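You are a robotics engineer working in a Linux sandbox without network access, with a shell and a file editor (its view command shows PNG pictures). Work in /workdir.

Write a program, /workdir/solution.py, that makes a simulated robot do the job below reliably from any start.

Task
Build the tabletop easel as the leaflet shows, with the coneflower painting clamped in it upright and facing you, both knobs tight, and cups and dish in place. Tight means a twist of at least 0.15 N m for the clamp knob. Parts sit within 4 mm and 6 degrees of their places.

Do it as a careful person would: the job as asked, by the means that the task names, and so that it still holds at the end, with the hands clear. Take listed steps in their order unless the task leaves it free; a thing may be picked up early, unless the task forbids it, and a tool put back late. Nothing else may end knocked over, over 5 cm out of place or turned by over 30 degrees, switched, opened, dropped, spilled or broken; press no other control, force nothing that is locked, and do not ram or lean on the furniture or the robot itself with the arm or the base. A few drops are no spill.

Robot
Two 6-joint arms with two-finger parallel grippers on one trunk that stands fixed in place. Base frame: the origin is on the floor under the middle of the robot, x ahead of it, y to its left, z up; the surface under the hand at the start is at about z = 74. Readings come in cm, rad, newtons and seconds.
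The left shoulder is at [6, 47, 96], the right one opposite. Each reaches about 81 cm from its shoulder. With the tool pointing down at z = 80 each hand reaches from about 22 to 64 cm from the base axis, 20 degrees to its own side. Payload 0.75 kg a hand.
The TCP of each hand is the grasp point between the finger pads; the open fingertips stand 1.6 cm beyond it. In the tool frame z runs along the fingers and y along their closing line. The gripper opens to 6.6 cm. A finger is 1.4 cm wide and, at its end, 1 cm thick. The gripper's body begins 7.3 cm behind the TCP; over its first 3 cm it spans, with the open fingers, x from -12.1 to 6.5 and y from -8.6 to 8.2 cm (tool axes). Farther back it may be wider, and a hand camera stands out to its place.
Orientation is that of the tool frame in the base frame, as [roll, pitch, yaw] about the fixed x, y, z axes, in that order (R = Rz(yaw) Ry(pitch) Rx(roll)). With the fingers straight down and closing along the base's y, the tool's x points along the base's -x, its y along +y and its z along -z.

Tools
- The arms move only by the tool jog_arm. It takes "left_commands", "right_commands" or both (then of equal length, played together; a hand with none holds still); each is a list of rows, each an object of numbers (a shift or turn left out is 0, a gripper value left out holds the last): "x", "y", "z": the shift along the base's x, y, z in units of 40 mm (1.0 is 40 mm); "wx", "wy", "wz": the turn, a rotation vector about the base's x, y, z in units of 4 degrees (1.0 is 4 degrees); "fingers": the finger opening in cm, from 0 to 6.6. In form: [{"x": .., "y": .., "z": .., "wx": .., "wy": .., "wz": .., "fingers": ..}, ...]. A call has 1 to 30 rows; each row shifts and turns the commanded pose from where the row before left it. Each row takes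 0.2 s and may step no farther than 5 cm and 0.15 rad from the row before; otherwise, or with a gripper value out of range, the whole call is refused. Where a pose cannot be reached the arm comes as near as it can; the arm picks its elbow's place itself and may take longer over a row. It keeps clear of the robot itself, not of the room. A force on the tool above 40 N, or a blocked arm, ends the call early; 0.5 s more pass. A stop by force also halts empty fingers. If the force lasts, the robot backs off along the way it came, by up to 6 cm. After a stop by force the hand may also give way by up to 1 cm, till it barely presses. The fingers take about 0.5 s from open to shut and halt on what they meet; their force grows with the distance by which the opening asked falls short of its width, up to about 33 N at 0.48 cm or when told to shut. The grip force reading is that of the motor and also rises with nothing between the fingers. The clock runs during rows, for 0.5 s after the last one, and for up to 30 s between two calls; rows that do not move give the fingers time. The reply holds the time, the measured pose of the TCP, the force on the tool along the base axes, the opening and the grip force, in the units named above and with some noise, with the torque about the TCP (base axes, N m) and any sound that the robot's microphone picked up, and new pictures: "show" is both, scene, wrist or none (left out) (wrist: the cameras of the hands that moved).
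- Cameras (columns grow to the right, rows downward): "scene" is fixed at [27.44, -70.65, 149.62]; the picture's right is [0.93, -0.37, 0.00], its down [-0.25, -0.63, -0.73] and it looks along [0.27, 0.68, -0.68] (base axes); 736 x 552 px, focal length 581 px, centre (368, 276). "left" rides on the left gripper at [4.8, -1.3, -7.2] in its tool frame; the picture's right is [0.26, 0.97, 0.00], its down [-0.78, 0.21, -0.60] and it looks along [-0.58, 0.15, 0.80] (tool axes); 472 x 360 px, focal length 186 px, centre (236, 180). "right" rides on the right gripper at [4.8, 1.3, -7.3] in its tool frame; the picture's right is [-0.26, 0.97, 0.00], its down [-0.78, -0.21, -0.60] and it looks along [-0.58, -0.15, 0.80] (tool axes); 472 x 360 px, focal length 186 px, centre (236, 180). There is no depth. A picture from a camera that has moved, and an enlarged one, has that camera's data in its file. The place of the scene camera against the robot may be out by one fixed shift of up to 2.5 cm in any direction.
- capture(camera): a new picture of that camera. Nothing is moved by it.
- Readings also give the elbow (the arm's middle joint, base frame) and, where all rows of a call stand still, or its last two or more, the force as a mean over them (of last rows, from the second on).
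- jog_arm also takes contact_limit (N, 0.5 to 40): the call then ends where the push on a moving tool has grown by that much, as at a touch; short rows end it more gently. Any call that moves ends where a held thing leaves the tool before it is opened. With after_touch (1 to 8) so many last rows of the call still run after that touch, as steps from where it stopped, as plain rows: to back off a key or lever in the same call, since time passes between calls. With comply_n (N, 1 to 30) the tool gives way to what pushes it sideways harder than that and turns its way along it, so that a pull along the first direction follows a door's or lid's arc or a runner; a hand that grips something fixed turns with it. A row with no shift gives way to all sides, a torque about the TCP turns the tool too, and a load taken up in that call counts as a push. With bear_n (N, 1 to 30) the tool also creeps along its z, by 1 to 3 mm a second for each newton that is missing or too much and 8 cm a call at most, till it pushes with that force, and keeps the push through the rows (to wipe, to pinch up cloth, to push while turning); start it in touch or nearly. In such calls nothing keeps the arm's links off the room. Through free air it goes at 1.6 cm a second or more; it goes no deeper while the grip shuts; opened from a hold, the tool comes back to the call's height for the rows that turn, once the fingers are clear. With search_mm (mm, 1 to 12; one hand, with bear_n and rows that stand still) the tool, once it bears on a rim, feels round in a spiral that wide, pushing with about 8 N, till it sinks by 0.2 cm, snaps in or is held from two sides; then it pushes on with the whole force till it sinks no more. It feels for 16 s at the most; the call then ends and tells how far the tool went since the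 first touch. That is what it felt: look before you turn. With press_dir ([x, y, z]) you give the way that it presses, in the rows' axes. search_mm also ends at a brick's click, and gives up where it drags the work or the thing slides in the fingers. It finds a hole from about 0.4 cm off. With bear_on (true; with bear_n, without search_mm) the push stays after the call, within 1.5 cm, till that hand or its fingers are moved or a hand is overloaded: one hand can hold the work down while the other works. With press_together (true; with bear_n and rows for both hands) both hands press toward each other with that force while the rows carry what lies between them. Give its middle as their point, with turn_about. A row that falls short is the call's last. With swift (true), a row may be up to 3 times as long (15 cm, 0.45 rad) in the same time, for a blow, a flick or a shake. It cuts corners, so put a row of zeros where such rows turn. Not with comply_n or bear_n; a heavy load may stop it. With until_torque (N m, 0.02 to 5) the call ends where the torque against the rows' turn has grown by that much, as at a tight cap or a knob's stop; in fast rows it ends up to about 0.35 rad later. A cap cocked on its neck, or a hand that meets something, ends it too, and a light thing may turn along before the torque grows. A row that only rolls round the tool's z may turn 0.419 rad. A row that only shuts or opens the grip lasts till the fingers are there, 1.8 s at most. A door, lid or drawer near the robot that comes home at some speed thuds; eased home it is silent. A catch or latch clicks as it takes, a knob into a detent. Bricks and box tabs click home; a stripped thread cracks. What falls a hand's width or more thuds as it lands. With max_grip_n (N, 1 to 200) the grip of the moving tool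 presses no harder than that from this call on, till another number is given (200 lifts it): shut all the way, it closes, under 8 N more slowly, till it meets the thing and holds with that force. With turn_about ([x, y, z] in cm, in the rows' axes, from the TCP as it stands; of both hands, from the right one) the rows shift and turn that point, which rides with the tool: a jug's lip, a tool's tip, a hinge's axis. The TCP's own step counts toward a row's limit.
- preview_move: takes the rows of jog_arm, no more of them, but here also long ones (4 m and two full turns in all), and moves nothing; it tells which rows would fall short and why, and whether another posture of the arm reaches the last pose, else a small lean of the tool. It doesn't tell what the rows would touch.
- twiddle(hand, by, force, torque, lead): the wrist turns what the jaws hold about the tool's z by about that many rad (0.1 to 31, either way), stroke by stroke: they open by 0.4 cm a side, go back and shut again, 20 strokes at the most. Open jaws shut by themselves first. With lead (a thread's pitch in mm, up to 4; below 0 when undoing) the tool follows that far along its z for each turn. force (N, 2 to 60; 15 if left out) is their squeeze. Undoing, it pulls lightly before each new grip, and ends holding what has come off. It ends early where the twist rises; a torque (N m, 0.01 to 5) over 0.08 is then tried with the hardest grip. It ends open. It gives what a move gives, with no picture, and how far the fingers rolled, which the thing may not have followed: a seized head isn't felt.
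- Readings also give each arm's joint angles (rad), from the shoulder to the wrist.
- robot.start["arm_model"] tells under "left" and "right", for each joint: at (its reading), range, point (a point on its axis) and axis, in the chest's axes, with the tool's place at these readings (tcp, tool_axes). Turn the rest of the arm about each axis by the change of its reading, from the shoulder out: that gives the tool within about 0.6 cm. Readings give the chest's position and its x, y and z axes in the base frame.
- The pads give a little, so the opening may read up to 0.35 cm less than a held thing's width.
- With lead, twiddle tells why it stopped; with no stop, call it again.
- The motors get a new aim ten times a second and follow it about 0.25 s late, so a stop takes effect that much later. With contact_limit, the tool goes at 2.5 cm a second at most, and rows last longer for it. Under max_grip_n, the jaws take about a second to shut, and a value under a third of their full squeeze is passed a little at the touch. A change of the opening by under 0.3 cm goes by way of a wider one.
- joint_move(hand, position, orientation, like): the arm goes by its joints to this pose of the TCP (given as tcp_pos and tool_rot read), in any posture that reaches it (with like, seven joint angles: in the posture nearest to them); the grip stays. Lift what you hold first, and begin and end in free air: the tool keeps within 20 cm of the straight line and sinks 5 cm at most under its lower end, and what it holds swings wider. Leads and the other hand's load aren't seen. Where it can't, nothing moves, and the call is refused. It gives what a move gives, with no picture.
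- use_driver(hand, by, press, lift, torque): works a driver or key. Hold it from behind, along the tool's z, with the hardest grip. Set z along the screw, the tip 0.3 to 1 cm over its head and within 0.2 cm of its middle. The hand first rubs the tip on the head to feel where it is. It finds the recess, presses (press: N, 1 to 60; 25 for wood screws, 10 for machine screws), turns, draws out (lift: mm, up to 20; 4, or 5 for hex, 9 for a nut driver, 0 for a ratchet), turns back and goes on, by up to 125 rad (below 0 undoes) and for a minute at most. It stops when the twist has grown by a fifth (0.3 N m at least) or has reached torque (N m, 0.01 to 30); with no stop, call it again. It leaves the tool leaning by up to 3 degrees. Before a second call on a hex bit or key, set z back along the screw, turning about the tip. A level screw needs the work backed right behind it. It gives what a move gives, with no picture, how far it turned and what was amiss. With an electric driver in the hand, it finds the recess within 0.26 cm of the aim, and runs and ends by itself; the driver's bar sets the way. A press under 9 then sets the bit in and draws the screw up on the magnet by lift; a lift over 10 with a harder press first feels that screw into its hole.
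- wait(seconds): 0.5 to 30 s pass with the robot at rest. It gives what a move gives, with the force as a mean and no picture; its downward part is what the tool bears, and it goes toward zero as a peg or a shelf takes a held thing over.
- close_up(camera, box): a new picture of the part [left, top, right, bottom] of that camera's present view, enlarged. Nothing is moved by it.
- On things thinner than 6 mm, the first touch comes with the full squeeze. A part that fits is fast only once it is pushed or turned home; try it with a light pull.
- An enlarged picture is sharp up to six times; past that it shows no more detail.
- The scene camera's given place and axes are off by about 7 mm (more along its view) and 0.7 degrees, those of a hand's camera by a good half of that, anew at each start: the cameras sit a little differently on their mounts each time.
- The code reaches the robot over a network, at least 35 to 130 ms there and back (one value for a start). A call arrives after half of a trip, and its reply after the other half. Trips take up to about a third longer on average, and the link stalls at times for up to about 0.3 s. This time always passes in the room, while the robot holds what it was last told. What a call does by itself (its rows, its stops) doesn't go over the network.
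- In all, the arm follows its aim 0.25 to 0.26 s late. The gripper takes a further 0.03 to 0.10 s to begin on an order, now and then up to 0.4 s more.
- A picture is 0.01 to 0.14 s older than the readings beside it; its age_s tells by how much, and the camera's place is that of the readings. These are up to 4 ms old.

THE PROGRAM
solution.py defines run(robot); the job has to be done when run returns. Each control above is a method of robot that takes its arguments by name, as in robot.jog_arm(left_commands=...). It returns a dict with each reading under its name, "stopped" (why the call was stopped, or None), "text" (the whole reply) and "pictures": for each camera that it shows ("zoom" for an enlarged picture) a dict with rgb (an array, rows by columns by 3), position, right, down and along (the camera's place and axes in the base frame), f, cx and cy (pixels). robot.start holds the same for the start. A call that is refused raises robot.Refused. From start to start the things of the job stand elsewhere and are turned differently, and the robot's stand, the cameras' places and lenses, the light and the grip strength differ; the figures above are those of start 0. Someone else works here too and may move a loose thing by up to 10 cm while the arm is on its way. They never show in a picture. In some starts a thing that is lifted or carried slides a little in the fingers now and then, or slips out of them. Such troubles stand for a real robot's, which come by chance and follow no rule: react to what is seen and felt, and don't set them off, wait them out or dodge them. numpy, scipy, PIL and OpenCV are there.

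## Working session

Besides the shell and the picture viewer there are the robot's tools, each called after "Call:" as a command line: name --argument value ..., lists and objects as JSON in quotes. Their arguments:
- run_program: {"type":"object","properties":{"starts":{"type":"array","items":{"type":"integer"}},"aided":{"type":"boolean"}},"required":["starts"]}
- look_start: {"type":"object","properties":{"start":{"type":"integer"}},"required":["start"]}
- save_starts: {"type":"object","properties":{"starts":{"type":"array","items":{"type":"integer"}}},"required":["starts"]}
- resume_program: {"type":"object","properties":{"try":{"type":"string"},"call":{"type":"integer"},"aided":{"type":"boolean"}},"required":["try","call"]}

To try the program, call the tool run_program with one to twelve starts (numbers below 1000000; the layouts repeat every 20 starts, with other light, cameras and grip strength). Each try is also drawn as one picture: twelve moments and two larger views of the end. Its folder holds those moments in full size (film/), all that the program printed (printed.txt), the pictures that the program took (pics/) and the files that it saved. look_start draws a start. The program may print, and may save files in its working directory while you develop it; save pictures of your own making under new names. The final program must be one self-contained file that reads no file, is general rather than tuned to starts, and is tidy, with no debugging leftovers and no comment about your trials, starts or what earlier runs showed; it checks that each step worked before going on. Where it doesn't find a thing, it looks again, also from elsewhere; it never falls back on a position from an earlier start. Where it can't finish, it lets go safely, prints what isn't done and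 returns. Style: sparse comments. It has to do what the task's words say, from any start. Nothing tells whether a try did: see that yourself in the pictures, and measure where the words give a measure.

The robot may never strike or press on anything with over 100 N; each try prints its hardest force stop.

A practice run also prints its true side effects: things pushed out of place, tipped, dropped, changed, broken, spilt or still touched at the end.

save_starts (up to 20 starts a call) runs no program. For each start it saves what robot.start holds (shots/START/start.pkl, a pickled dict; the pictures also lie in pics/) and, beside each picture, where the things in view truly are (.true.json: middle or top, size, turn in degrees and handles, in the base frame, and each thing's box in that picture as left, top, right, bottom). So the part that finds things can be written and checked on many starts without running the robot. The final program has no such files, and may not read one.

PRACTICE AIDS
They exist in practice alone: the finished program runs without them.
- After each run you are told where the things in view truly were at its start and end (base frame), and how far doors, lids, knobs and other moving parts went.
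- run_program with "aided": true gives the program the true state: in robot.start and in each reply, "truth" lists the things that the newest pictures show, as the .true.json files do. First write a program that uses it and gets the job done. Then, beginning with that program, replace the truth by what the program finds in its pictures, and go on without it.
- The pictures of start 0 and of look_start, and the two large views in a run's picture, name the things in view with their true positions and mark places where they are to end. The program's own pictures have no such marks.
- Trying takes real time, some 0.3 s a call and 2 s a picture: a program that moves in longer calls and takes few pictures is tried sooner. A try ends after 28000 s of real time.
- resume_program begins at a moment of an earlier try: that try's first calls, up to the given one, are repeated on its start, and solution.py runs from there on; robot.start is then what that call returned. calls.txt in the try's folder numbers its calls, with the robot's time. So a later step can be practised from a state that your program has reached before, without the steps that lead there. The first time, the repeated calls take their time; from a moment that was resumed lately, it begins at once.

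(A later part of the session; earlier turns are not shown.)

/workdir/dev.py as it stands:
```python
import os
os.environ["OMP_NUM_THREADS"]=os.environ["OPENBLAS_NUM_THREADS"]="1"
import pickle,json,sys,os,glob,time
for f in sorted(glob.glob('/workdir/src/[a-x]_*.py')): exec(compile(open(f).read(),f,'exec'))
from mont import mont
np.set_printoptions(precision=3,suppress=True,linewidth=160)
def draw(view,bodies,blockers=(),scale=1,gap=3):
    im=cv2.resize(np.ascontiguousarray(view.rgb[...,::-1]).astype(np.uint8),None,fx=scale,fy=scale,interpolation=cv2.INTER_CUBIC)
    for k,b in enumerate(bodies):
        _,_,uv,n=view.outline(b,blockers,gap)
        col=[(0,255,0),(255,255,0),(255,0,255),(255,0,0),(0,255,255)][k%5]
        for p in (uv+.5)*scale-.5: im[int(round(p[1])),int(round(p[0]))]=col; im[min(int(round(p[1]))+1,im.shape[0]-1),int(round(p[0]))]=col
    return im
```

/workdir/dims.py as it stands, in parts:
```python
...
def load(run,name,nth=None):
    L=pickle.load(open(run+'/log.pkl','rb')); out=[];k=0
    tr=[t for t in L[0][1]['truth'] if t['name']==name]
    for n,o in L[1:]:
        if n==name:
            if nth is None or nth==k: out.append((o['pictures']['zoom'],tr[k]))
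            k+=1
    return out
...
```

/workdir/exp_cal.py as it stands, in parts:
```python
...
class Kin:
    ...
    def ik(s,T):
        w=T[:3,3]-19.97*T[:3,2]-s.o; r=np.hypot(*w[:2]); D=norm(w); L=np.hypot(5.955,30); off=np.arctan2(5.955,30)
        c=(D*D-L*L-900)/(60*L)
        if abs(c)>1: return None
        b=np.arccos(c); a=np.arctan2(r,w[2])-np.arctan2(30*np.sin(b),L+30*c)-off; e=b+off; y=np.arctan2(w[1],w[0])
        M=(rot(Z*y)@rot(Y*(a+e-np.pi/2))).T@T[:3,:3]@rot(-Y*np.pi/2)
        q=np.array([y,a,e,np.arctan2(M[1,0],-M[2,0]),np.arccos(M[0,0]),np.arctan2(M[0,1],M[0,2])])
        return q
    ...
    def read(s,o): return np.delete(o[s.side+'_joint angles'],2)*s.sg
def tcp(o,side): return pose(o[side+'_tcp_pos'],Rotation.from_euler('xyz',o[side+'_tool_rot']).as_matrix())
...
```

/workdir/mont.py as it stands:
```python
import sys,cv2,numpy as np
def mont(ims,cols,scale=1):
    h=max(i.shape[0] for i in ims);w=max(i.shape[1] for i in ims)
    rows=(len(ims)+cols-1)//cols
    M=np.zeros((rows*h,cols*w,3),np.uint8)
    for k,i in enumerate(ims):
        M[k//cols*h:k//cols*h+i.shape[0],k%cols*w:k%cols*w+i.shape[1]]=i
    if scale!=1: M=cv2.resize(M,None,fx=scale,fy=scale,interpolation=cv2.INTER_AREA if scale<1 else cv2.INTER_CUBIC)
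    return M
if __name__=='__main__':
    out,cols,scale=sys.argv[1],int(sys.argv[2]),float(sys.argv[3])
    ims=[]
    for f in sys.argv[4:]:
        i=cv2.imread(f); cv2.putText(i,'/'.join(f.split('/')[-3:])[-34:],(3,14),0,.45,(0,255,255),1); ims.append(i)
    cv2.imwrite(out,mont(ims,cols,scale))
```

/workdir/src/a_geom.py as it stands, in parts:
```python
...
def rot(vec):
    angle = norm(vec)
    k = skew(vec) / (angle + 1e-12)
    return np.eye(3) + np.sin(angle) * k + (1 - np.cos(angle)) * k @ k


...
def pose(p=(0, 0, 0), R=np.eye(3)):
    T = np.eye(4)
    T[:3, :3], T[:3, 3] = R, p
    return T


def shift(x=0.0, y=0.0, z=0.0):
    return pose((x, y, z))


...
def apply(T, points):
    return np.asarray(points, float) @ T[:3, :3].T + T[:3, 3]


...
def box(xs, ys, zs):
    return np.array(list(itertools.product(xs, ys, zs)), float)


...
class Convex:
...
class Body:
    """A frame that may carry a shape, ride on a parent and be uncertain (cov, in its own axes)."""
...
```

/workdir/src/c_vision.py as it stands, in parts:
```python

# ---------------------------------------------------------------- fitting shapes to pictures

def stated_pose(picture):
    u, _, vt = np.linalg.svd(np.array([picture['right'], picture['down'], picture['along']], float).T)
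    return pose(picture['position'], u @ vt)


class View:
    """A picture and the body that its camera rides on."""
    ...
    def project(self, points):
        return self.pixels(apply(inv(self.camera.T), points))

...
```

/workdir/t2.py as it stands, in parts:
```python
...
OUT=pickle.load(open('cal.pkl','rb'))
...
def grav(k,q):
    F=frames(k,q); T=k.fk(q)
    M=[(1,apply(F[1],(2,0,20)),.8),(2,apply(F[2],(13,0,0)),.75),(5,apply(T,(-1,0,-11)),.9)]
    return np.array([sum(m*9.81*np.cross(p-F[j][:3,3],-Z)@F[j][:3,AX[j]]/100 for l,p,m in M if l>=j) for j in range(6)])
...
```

```bash
cd /workdir
cat > t5.py <<'E'
from t2 import *
im=np.full((4*200,6*250,3),255,np.uint8)
for r,((st,h),R) in enumerate(OUT.items()):
    k=Kin(None,h)
    P=[x for x in R if x[0] in('pose','park')]
    q=np.array([x[1] for x in P]); rd=np.array([k.read(x[3]) for x in P]); g=np.array([grav(k,x) for x in q])
    dq=np.diff(q,axis=0); lag=(q-rd)[1:]; g=g[1:]
    for j in range(6):
        gm=max(np.abs(g[:,j]).max(),1e-3); sc=4000
        cv2.rectangle(im,(j*250,r*200),(j*250+249,r*200+199),(0,0,0)); cv2.line(im,(j*250,r*200+100),(j*250+249,r*200+100),(200,200,200)); cv2.line(im,(j*250+125,r*200),(j*250+125,r*200+199),(200,200,200))
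        cv2.putText(im,f'{st}{h} j{j} g{gm:.2f} +-25mrad',(j*250+3,r*200+12),0,.4,(0,0,0))
        for a,b,s in zip(g[:,j],lag[:,j],dq[:,j]): cv2.circle(im,(int(j*250+125+(a/gm if j else np.clip(s,-1,1))*115),int(r*200+100-b*sc)),3,(0,0,255) if s>0 else (255,0,0),-1 if abs(s)>.04 else 1)
    if h=='right':
        for j in range(6):
            I=[x for x in R if x[0]=='j%d'%j]
            if I: print('j',j,'read',[int(1000*(k.read(x[3])[j]-k.read(I[-1][3])[j])) for x in I],'lag',[int(1000*(x[1][j]-k.read(x[3])[j])) for x in I])
cv2.imwrite('v/a.png',im)
s=pickle.load(open('shots/3/start.pkl','rb'))
print([ (k,v) for k,v in s.items() if k not in('pictures','text','arm_model','truth')]); print(s['arm_model']['right'])
for i in range(20):
    s=pickle.load(open(f'shots/{i}/start.pkl','rb')); print(i,s['chest position'],np.round(s['pictures']['scene']['position']),round(s['pictures']['scene']['f']),round(s['pictures']['left']['f']),round(s['pictures']['right']['f']),s['pictures']['scene']['rgb'].shape[:2],s['pictures']['left']['rgb'].shape[:2])
E
python t5.py
```

```text
j 0 read [17, 38, 33, 23, 12, 3, -18, 0] lag [7, 6, 1, 1, 2, 1, 3, 4]
j 1 read [12, 30, 30, 30, 27, 21, 0, 0] lag [17, 18, 8, -1, -8, -11, -10, 9]
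j 2 read [42, 84, 78, 50, 35, 12, -32, 0] lag [-5, -8, -21, -14, -18, -15, -11, -3]
j 3 read [47, 85, 73, 54, 34, 12, -22, 0] lag [-4, -2, -10, -11, -11, -9, -14, 3]
j 4 read [36, 78, 60, 42, 32, 7, -37, 0] lag [4, 2, 0, 0, -10, -5, 0, 1]
j 5 read [41, 78, 63, 39, 22, 7, -36, 0] lag [1, 5, 0, 3, 1, -3, 0, 3]
j 0 read [16, 35, 32, 23, 11, 2, -17, 0] lag [3, 4, -2, -3, -1, -2, -3, 0]
j 1 read [11, 35, 35, 35, 30, 20, 0, 0] lag [48, 45, 35, 25, 20, 19, 20, 40]
j 2 read [37, 74, 65, 49, 28, 12, -28, 0] lag [-67, -64, -75, -79, -78, -82, -81, -70]
j 3 read [41, 83, 63, 45, 27, 10, -35, 0] lag [-38, -40, -39, -42, -44, -47, -41, -36]
j 4 read [38, 82, 68, 51, 37, 10, -33, 0] lag [62, 58, 52, 49, 43, 50, 53, 60]
j 5 read [40, 80, 65, 49, 26, 5, -37, 0] lag [-16, -16, -21, -25, -22, -21, -18, -16]
[('stopped', None), ('time_s', 0.0), ('left_tcp_pos', [41.6, 37.19, 103.44]), ('left_tool_rot', [3.137, -0.012, 3.14]), ('left_force', [-0.1, -0.7, 0.2]), ('left_wrist_torque', [0.01, 0.02, -0.01]), ('left_finger_gap', 6.62), ('left_grip_force', 0.0), ('left_joint angles', [0.269, 0.045, 0.0, 1.602, 0.0, 1.51, 0.267]), ('left_elbow', [13.22, 44.83, 125.75]), ('right_tcp_pos', [35.06, -3.56, 96.74]), ('right_tool_rot', [-3.128, -0.011, -3.138]), ('right_force', [-0.6, -0.8, 0.0]), ('right_wrist_torque', [0.01, -0.06, 0.04]), ('right_finger_gap', 6.59), ('right_grip_force', 0.1), ('right_joint angles', [0.981, 0.637, 0.0, 0.929, 0.0, 1.593, 0.977]), ('right_elbow', [18.48, -28.15, 116.84]), ('chest position', [-0.0, -0.01, 96.01]), ('chest axes', [[1.0, 0.0, 0.0], [0.0, 1.0, 0.0], [0.0, 0.0, 1.0]])]
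{'at': [0.98122, 0.63705, 0.0, 0.92904, 0.0007, 1.59383, 0.97669], 'range': [[-3.05433, 3.05433], [-1.81514, 1.22173], [0.0, 0.0], [0.03491, 3.10669], [-3.05433, 3.05433], [-1.8326, 2.19911], [-3.05433, 3.05433]], 'point': [[6.0, -47.0, -4.8], [6.0, -47.0, 0.0], [6.0, -47.0, 0.0], [18.59, -28.19, 20.57], [29.71, -11.57, 20.66], [35.27, -3.25, 20.71], [35.15, -3.41, 10.24]], 'axis': [[0.0, 0.0, 1.0], [-0.8311, 0.5561, 0.0], [0.0, 0.0, 0.0], [-0.8311, 0.5561, 0.0], [0.5561, 0.8311, 0.0046], [-0.8311, 0.5561, 0.0007], [-0.0108, -0.0148, -0.9998]], 'slides': [False, False, False, False, False, False, False], 'tcp': [35.06, -3.55, 0.74], 'tool_axes': [[-0.9999, -0.0036, 0.0101], [-0.0037, 0.9999, -0.0148], [-0.01, -0.0148, -0.9998]]}
0 [-0.0, -0.01, 96.01] [ 27. -71. 150.] 581 186 186 (552, 736) (360, 472)
1 [0.0, 0.01, 95.99] [ 17.  46. 170.] 580 186 186 (552, 736) (360, 472)
2 [0.0, 0.01, 96.01] [ -1. -55. 193.] 758 186 186 (552, 736) (360, 472)
3 [-0.0, -0.01, 96.01] [-18. -80. 222.] 758 186 186 (552, 736) (360, 472)
4 [0.0, 0.0, 96.0] [  2. -72. 187.] 737 186 186 (552, 736) (360, 472)
5 [-0.0, 0.03, 96.01] [-13. -53. 196.] 749 186 186 (552, 736) (360, 472)
6 [0.01, 0.02, 96.0] [  6.  39. 218.] 758 186 186 (552, 736) (360, 472)
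7 [0.01, -0.01, 96.0] [-18. -82. 221.] 758 186 186 (552, 736) (360, 472)
8 [-0.01, 0.0, 96.01] [  1. -77. 181.] 739 186 186 (552, 736) (360, 472)
9 [-0.0, -0.0, 96.0] [-33. -62. 225.] 758 186 186 (552, 736) (360, 472)
10 [-0.01, 0.0, 95.99] [ 16. -98. 157.] 758 186 186 (552, 736) (360, 472)
11 [0.01, 0.0, 96.02] [  4. -67. 197.] 754 186 186 (552, 736) (360, 472)
12 [0.02, -0.02, 96.0] [ 16. -91. 174.] 758 186 186 (552, 736) (360, 472)
13 [-0.01, -0.0, 96.0] [ 29. -16. 184.] 547 186 186 (552, 736) (360, 472)
14 [-0.0, -0.01, 96.01] [-11. -60. 193.] 758 186 186 (552, 736) (360, 472)
15 [-0.01, -0.01, 96.01] [-24. -91. 189.] 758 186 186 (552, 736) (360, 472)
16 [-0.0, 0.02, 96.0] [  6. -50. 165.] 553 186 186 (552, 736) (360, 472)
17 [-0.0, -0.01, 96.03] [ 11.   7. 213.] 758 186 186 (552, 736) (360, 472)
18 [-0.01, 0.0, 95.98] [ 19.  28. 182.] 573 186 186 (552, 736) (360, 472)
19 [-0.01, 0.0, 96.01] [-16. -94. 204.] 758 186 186 (552, 736) (360, 472)
```

View /workdir/v/a.png

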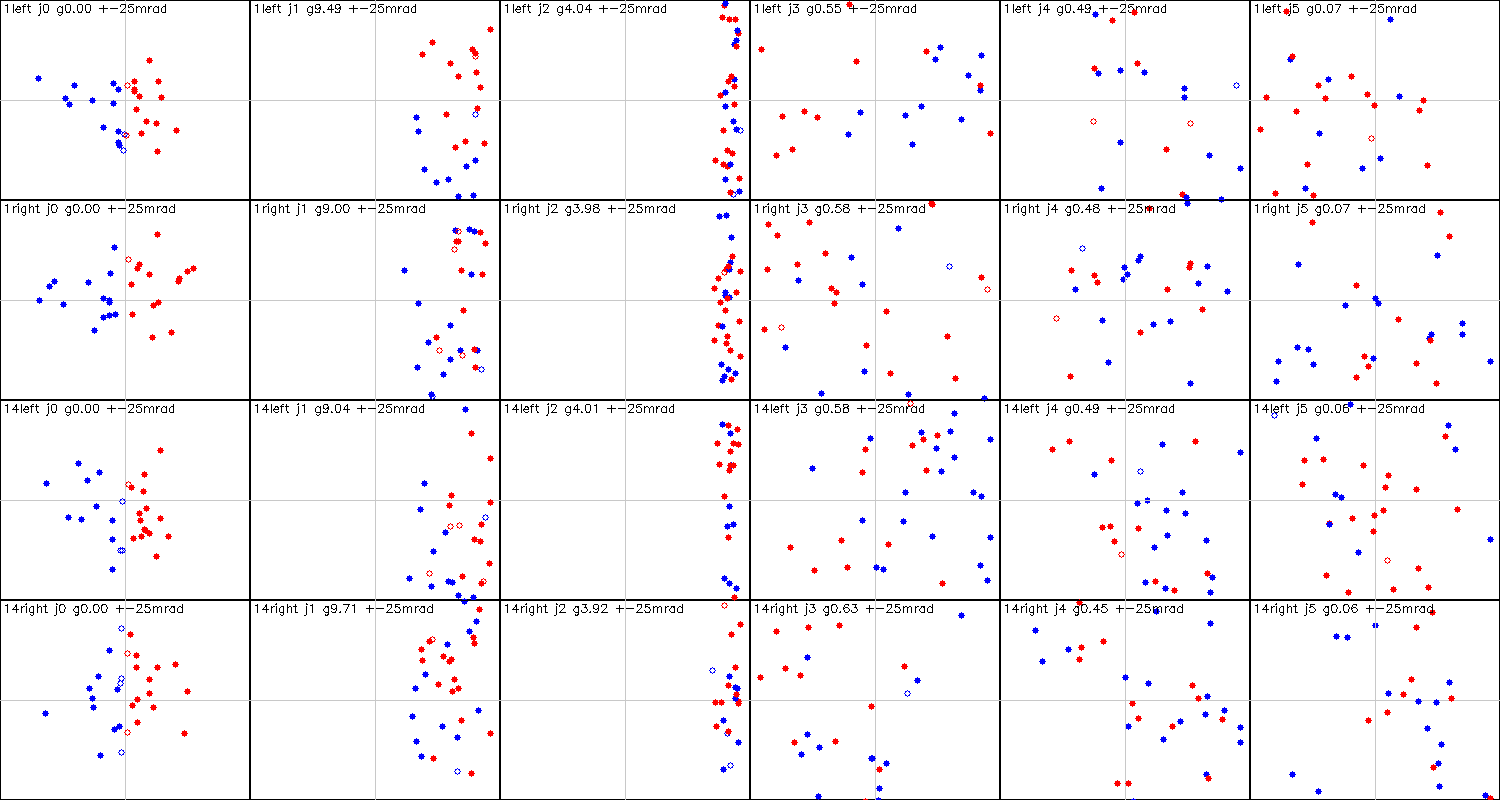

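```bash
cd /workdir; cat > t5.py <<'E'
from t2 import *
from scipy.optimize import least_squares
im=np.full((4*200,6*250,3),255,np.uint8)
for r,((st,h),R) in enumerate(OUT.items()):
    k=Kin(None,h)
    P=[x for x in R if x[0] in('pose','park')][:30]
    q=np.array([x[1] for x in P]); rd=np.array([k.read(x[3]) for x in P]); g=np.array([grav(k,x) for x in q])
    dq=np.diff(q,axis=0); g=g[1:]
    def lagof(p): return np.array([k.ik(pose(x[2][:3,3]+p[:3],x[2][:3,:3]@rot(p[3:6]))) if k.ik(pose(x[2][:3,3]+p[:3],x[2][:3,:3]@rot(p[3:6]))) is not None else x[1] for x in P])[1:]-rd[1:]
    def res(p): return ((lagof(p)-p[6:12]*np.sign(dq)-np.r_[0,p[12:16],0]*g)*(np.abs(dq)>.03)).ravel()
    f=least_squares(res,np.zeros(16),loss='soft_l1',f_scale=.003); p=f.x; lag=lagof(p)
    print(st,h,'off',p[:6],'F',(p[6:12]*1000).round(1),'sag',(p[12:]*1000).round(2),'res',(np.median(np.abs(f.fun.reshape(-1,6)),0)*1480).round(1))
    for j in range(6):
        gm=max(np.abs(g[:,j]).max(),1e-3); sc=4000
        cv2.rectangle(im,(j*250,r*200),(j*250+249,r*200+199),(0,0,0)); cv2.line(im,(j*250,r*200+100),(j*250+249,r*200+100),(200,200,200)); cv2.line(im,(j*250+125,r*200),(j*250+125,r*200+199),(200,200,200))
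        cv2.putText(im,f'{st}{h} j{j} g{gm:.2f} +-25mrad',(j*250+3,r*200+12),0,.4,(0,0,0))
        for a,b,s in zip(g[:,j],lag[:,j],dq[:,j]): cv2.circle(im,(int(j*250+125+(a/gm if j in(1,) else np.clip(s,-1,1))*115),int(r*200+100-b*sc)),3,(0,0,255) if s>0 else (255,0,0),-1 if abs(s)>.04 else 1)
cv2.imwrite('v/a.png',im)
E
python t5.py
```

```text
1 left off [-0.025  0.102  0.646  0.014 -0.011  0.001] F [ 1.1 13.8  8.4  2.7  3.6  1.7] sag [-2.71 -1.77 -8.48 -9.41] res [1.6 2.4 3.3 4.3 2.5 3.3]
1 right off [ 0.098  0.014  0.832 -0.017 -0.012 -0.001] F [ 1.  13.2  5.4  1.9  2.7  1.8] sag [ -2.3   -2.58 -10.14  -7.7 ] res [2.5 2.1 2.6 3.7 3.  3.4]
14 left off [ 0.062  0.029  0.77   0.011 -0.015  0.002] F [ 0.8 13.   6.3  2.3  3.5  1.8] sag [-2.75 -1.87 -9.11 -6.98] res [2.2 2.9 4.8 2.6 4.1 4. ]
14 right off [ 0.001  0.001  0.001 -0.018 -0.008  0.006] F [0.9 5.2 0.  5.3 0.9 2. ] sag [-0.54  1.88 -2.82 -3.55] res [ 3.  11.5  8.1  9.9 26.2 18.1]
```

View /workdir/v/a.png

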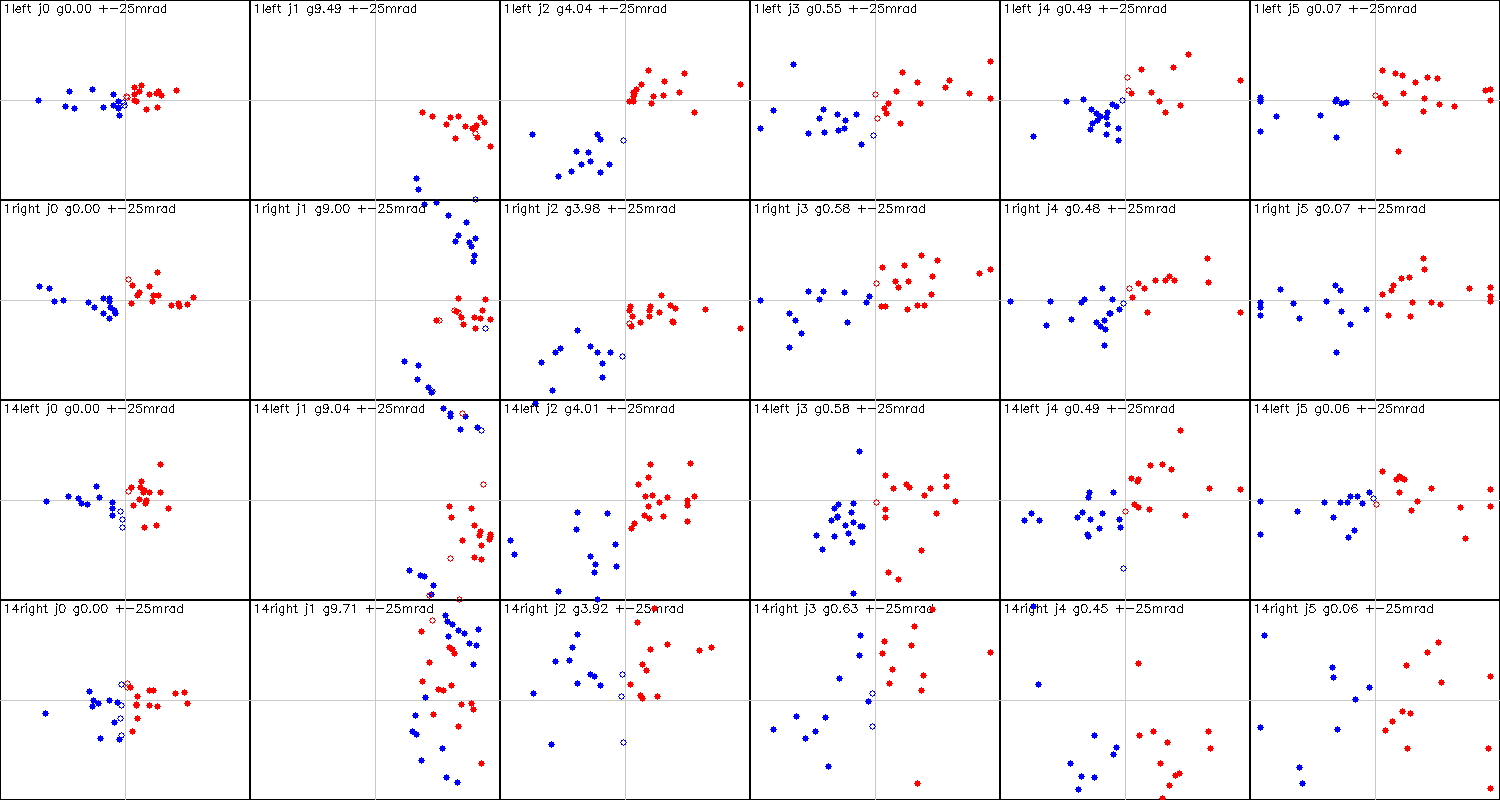

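```bash
cd /workdir
cat > t6.py <<'E'
from t2 import *
s,L=pickle.load(open('runs/006_start1/log.pkl','rb'))
G=[box((-2.2,2.2),(-8.6,8.2),(-9.6,-7.3)),box((-3,3),(-4,4),(-17,-7.3)),box((-12.1,-3),(-2.3,2.3),(-13,-7.3)),box((2,6.5),(-.5,3),(-11,-6)),box((-2.5,2.5),(-2.5,2.5),(-23,-17))]
ims=[]
for tag,h,q,c,o in L:
    if tag=='shape':
        p=o['pictures']['zoom']; v=View(p,Body('c',local=stated_pose(p)))
        im=np.ascontiguousarray((255*(v.rgb[...,::-1]/255)**.55).astype(np.uint8)); T=tcp(o,'right')
        for b in G+[np.vstack([box((-.3,.9),(s*3.3,s*3.45),(1.7,)),box((-2.9,2.2),(s*3.8,s*6.6),(-5,))]) for s in(1,-1)]:
            for a,e,_,_ in Convex(b).edges: cv2.line(im,*[tuple(int(x) for x in v.project(apply(T,w))) for w in (a,e)],(0,255,0),1)
        ims.append(im)
cv2.imwrite('v/a.png',mont(ims,2))
E
python t6.py
```

```text
(no output)
```

View /workdir/v/a.png

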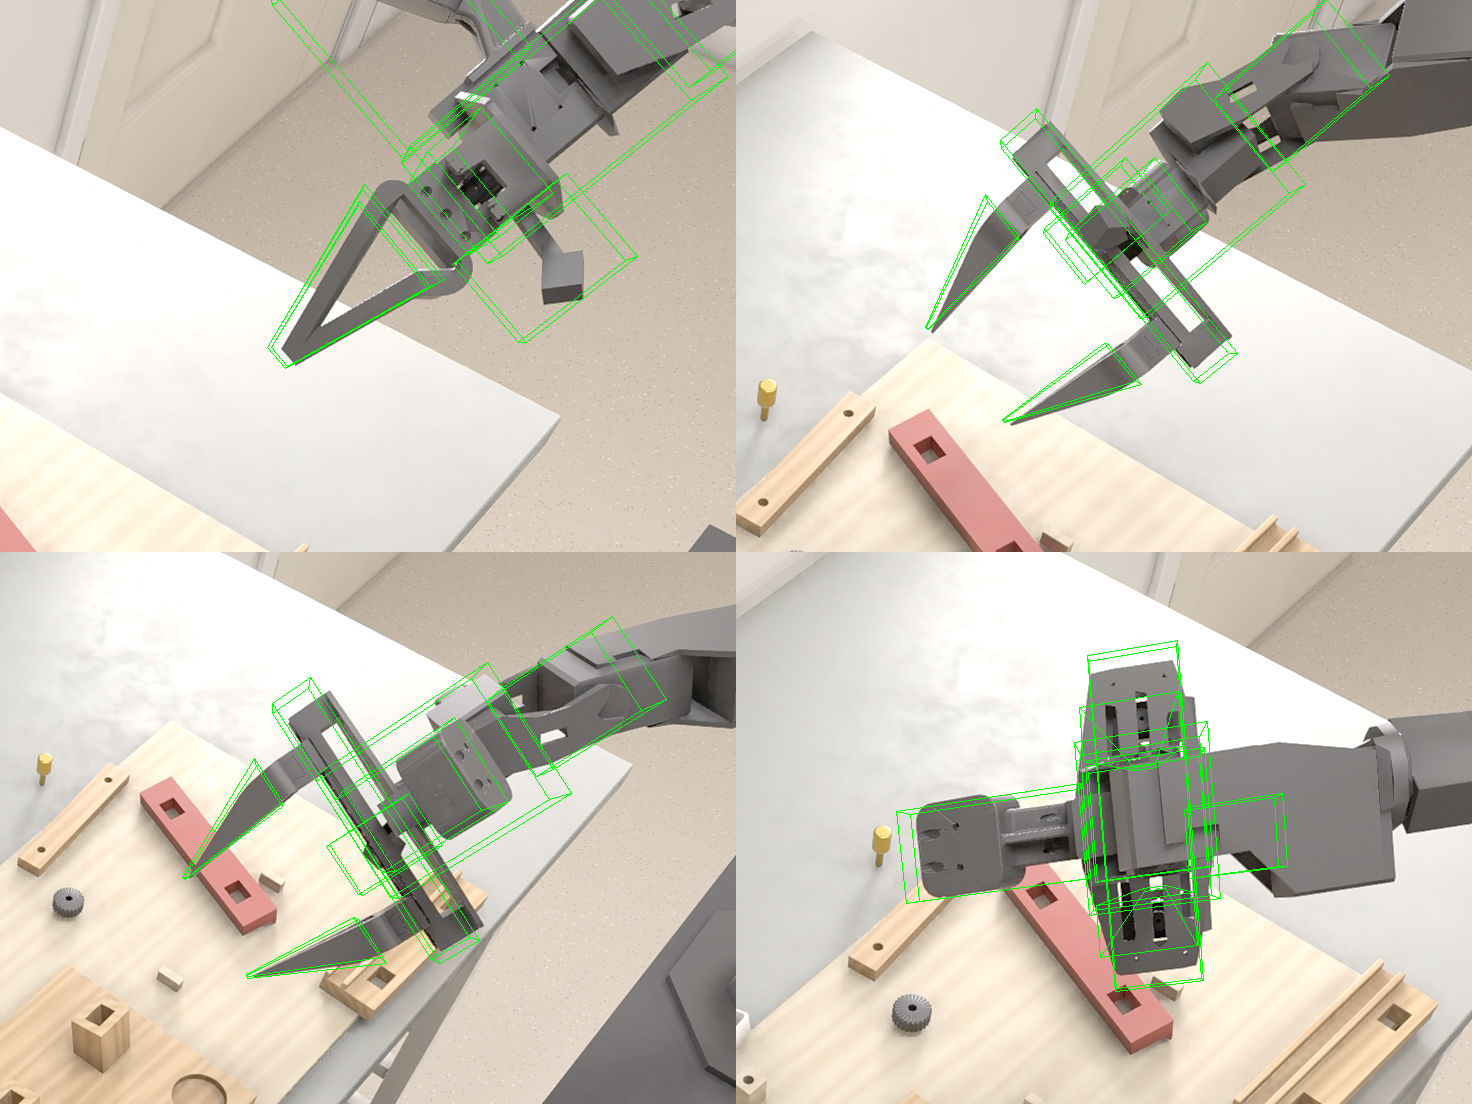

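```bash
cd /workdir; df -h . | tail -1; cat > t6.py <<'E'
from dev import *
ims=[]
for i in (1,3,6,9,13,17):
    s=pickle.load(open(f'shots/{i}/start.pkl','rb')); p=s['pictures']['scene']; v=View(p,Body('c',local=stated_pose(p)))
    tr=json.load(open(f'shots/{i}/pics/000_scene.true.json'))
    tr=tr if isinstance(tr,list) else tr.get('things',tr)
    b=[t for t in tr if t['name']=='easel board'][0]; B=shift(*b['centre'][:2])
    im=np.ascontiguousarray(v.rgb[...,::-1].astype(np.uint8))
    def wire(T,c,col):
        for a,e,_,_ in Convex(c).edges: cv2.line(im,*[tuple(int(x) for x in v.project(apply(T,w))) for w in (a,e)],col,1)
    wire(B,box((-20.7,45),(-69,69),(73.9,74)),(0,255,0)); wire(B,box((20,38),(10,56),(74,103)),(255,0,0)); wire(np.eye(4),box((-15,15),(-58,58),(60,84)),(0,0,255))
    ims.append(im)
print(set(t['name'] for t in tr))
cv2.imwrite('v/a.png',mont(ims,3,.85))
E
python t6.py
```

```text
/dev/vda        252G  1.8G   80G   3% /
{'porcelain dish', 'easel board', 'easel base', 'easel upright', 'head rail', 'stop peg', 'coneflower painting', 'easel ledge', 'top clamp', 'water cup', 'clamp knob'}
```

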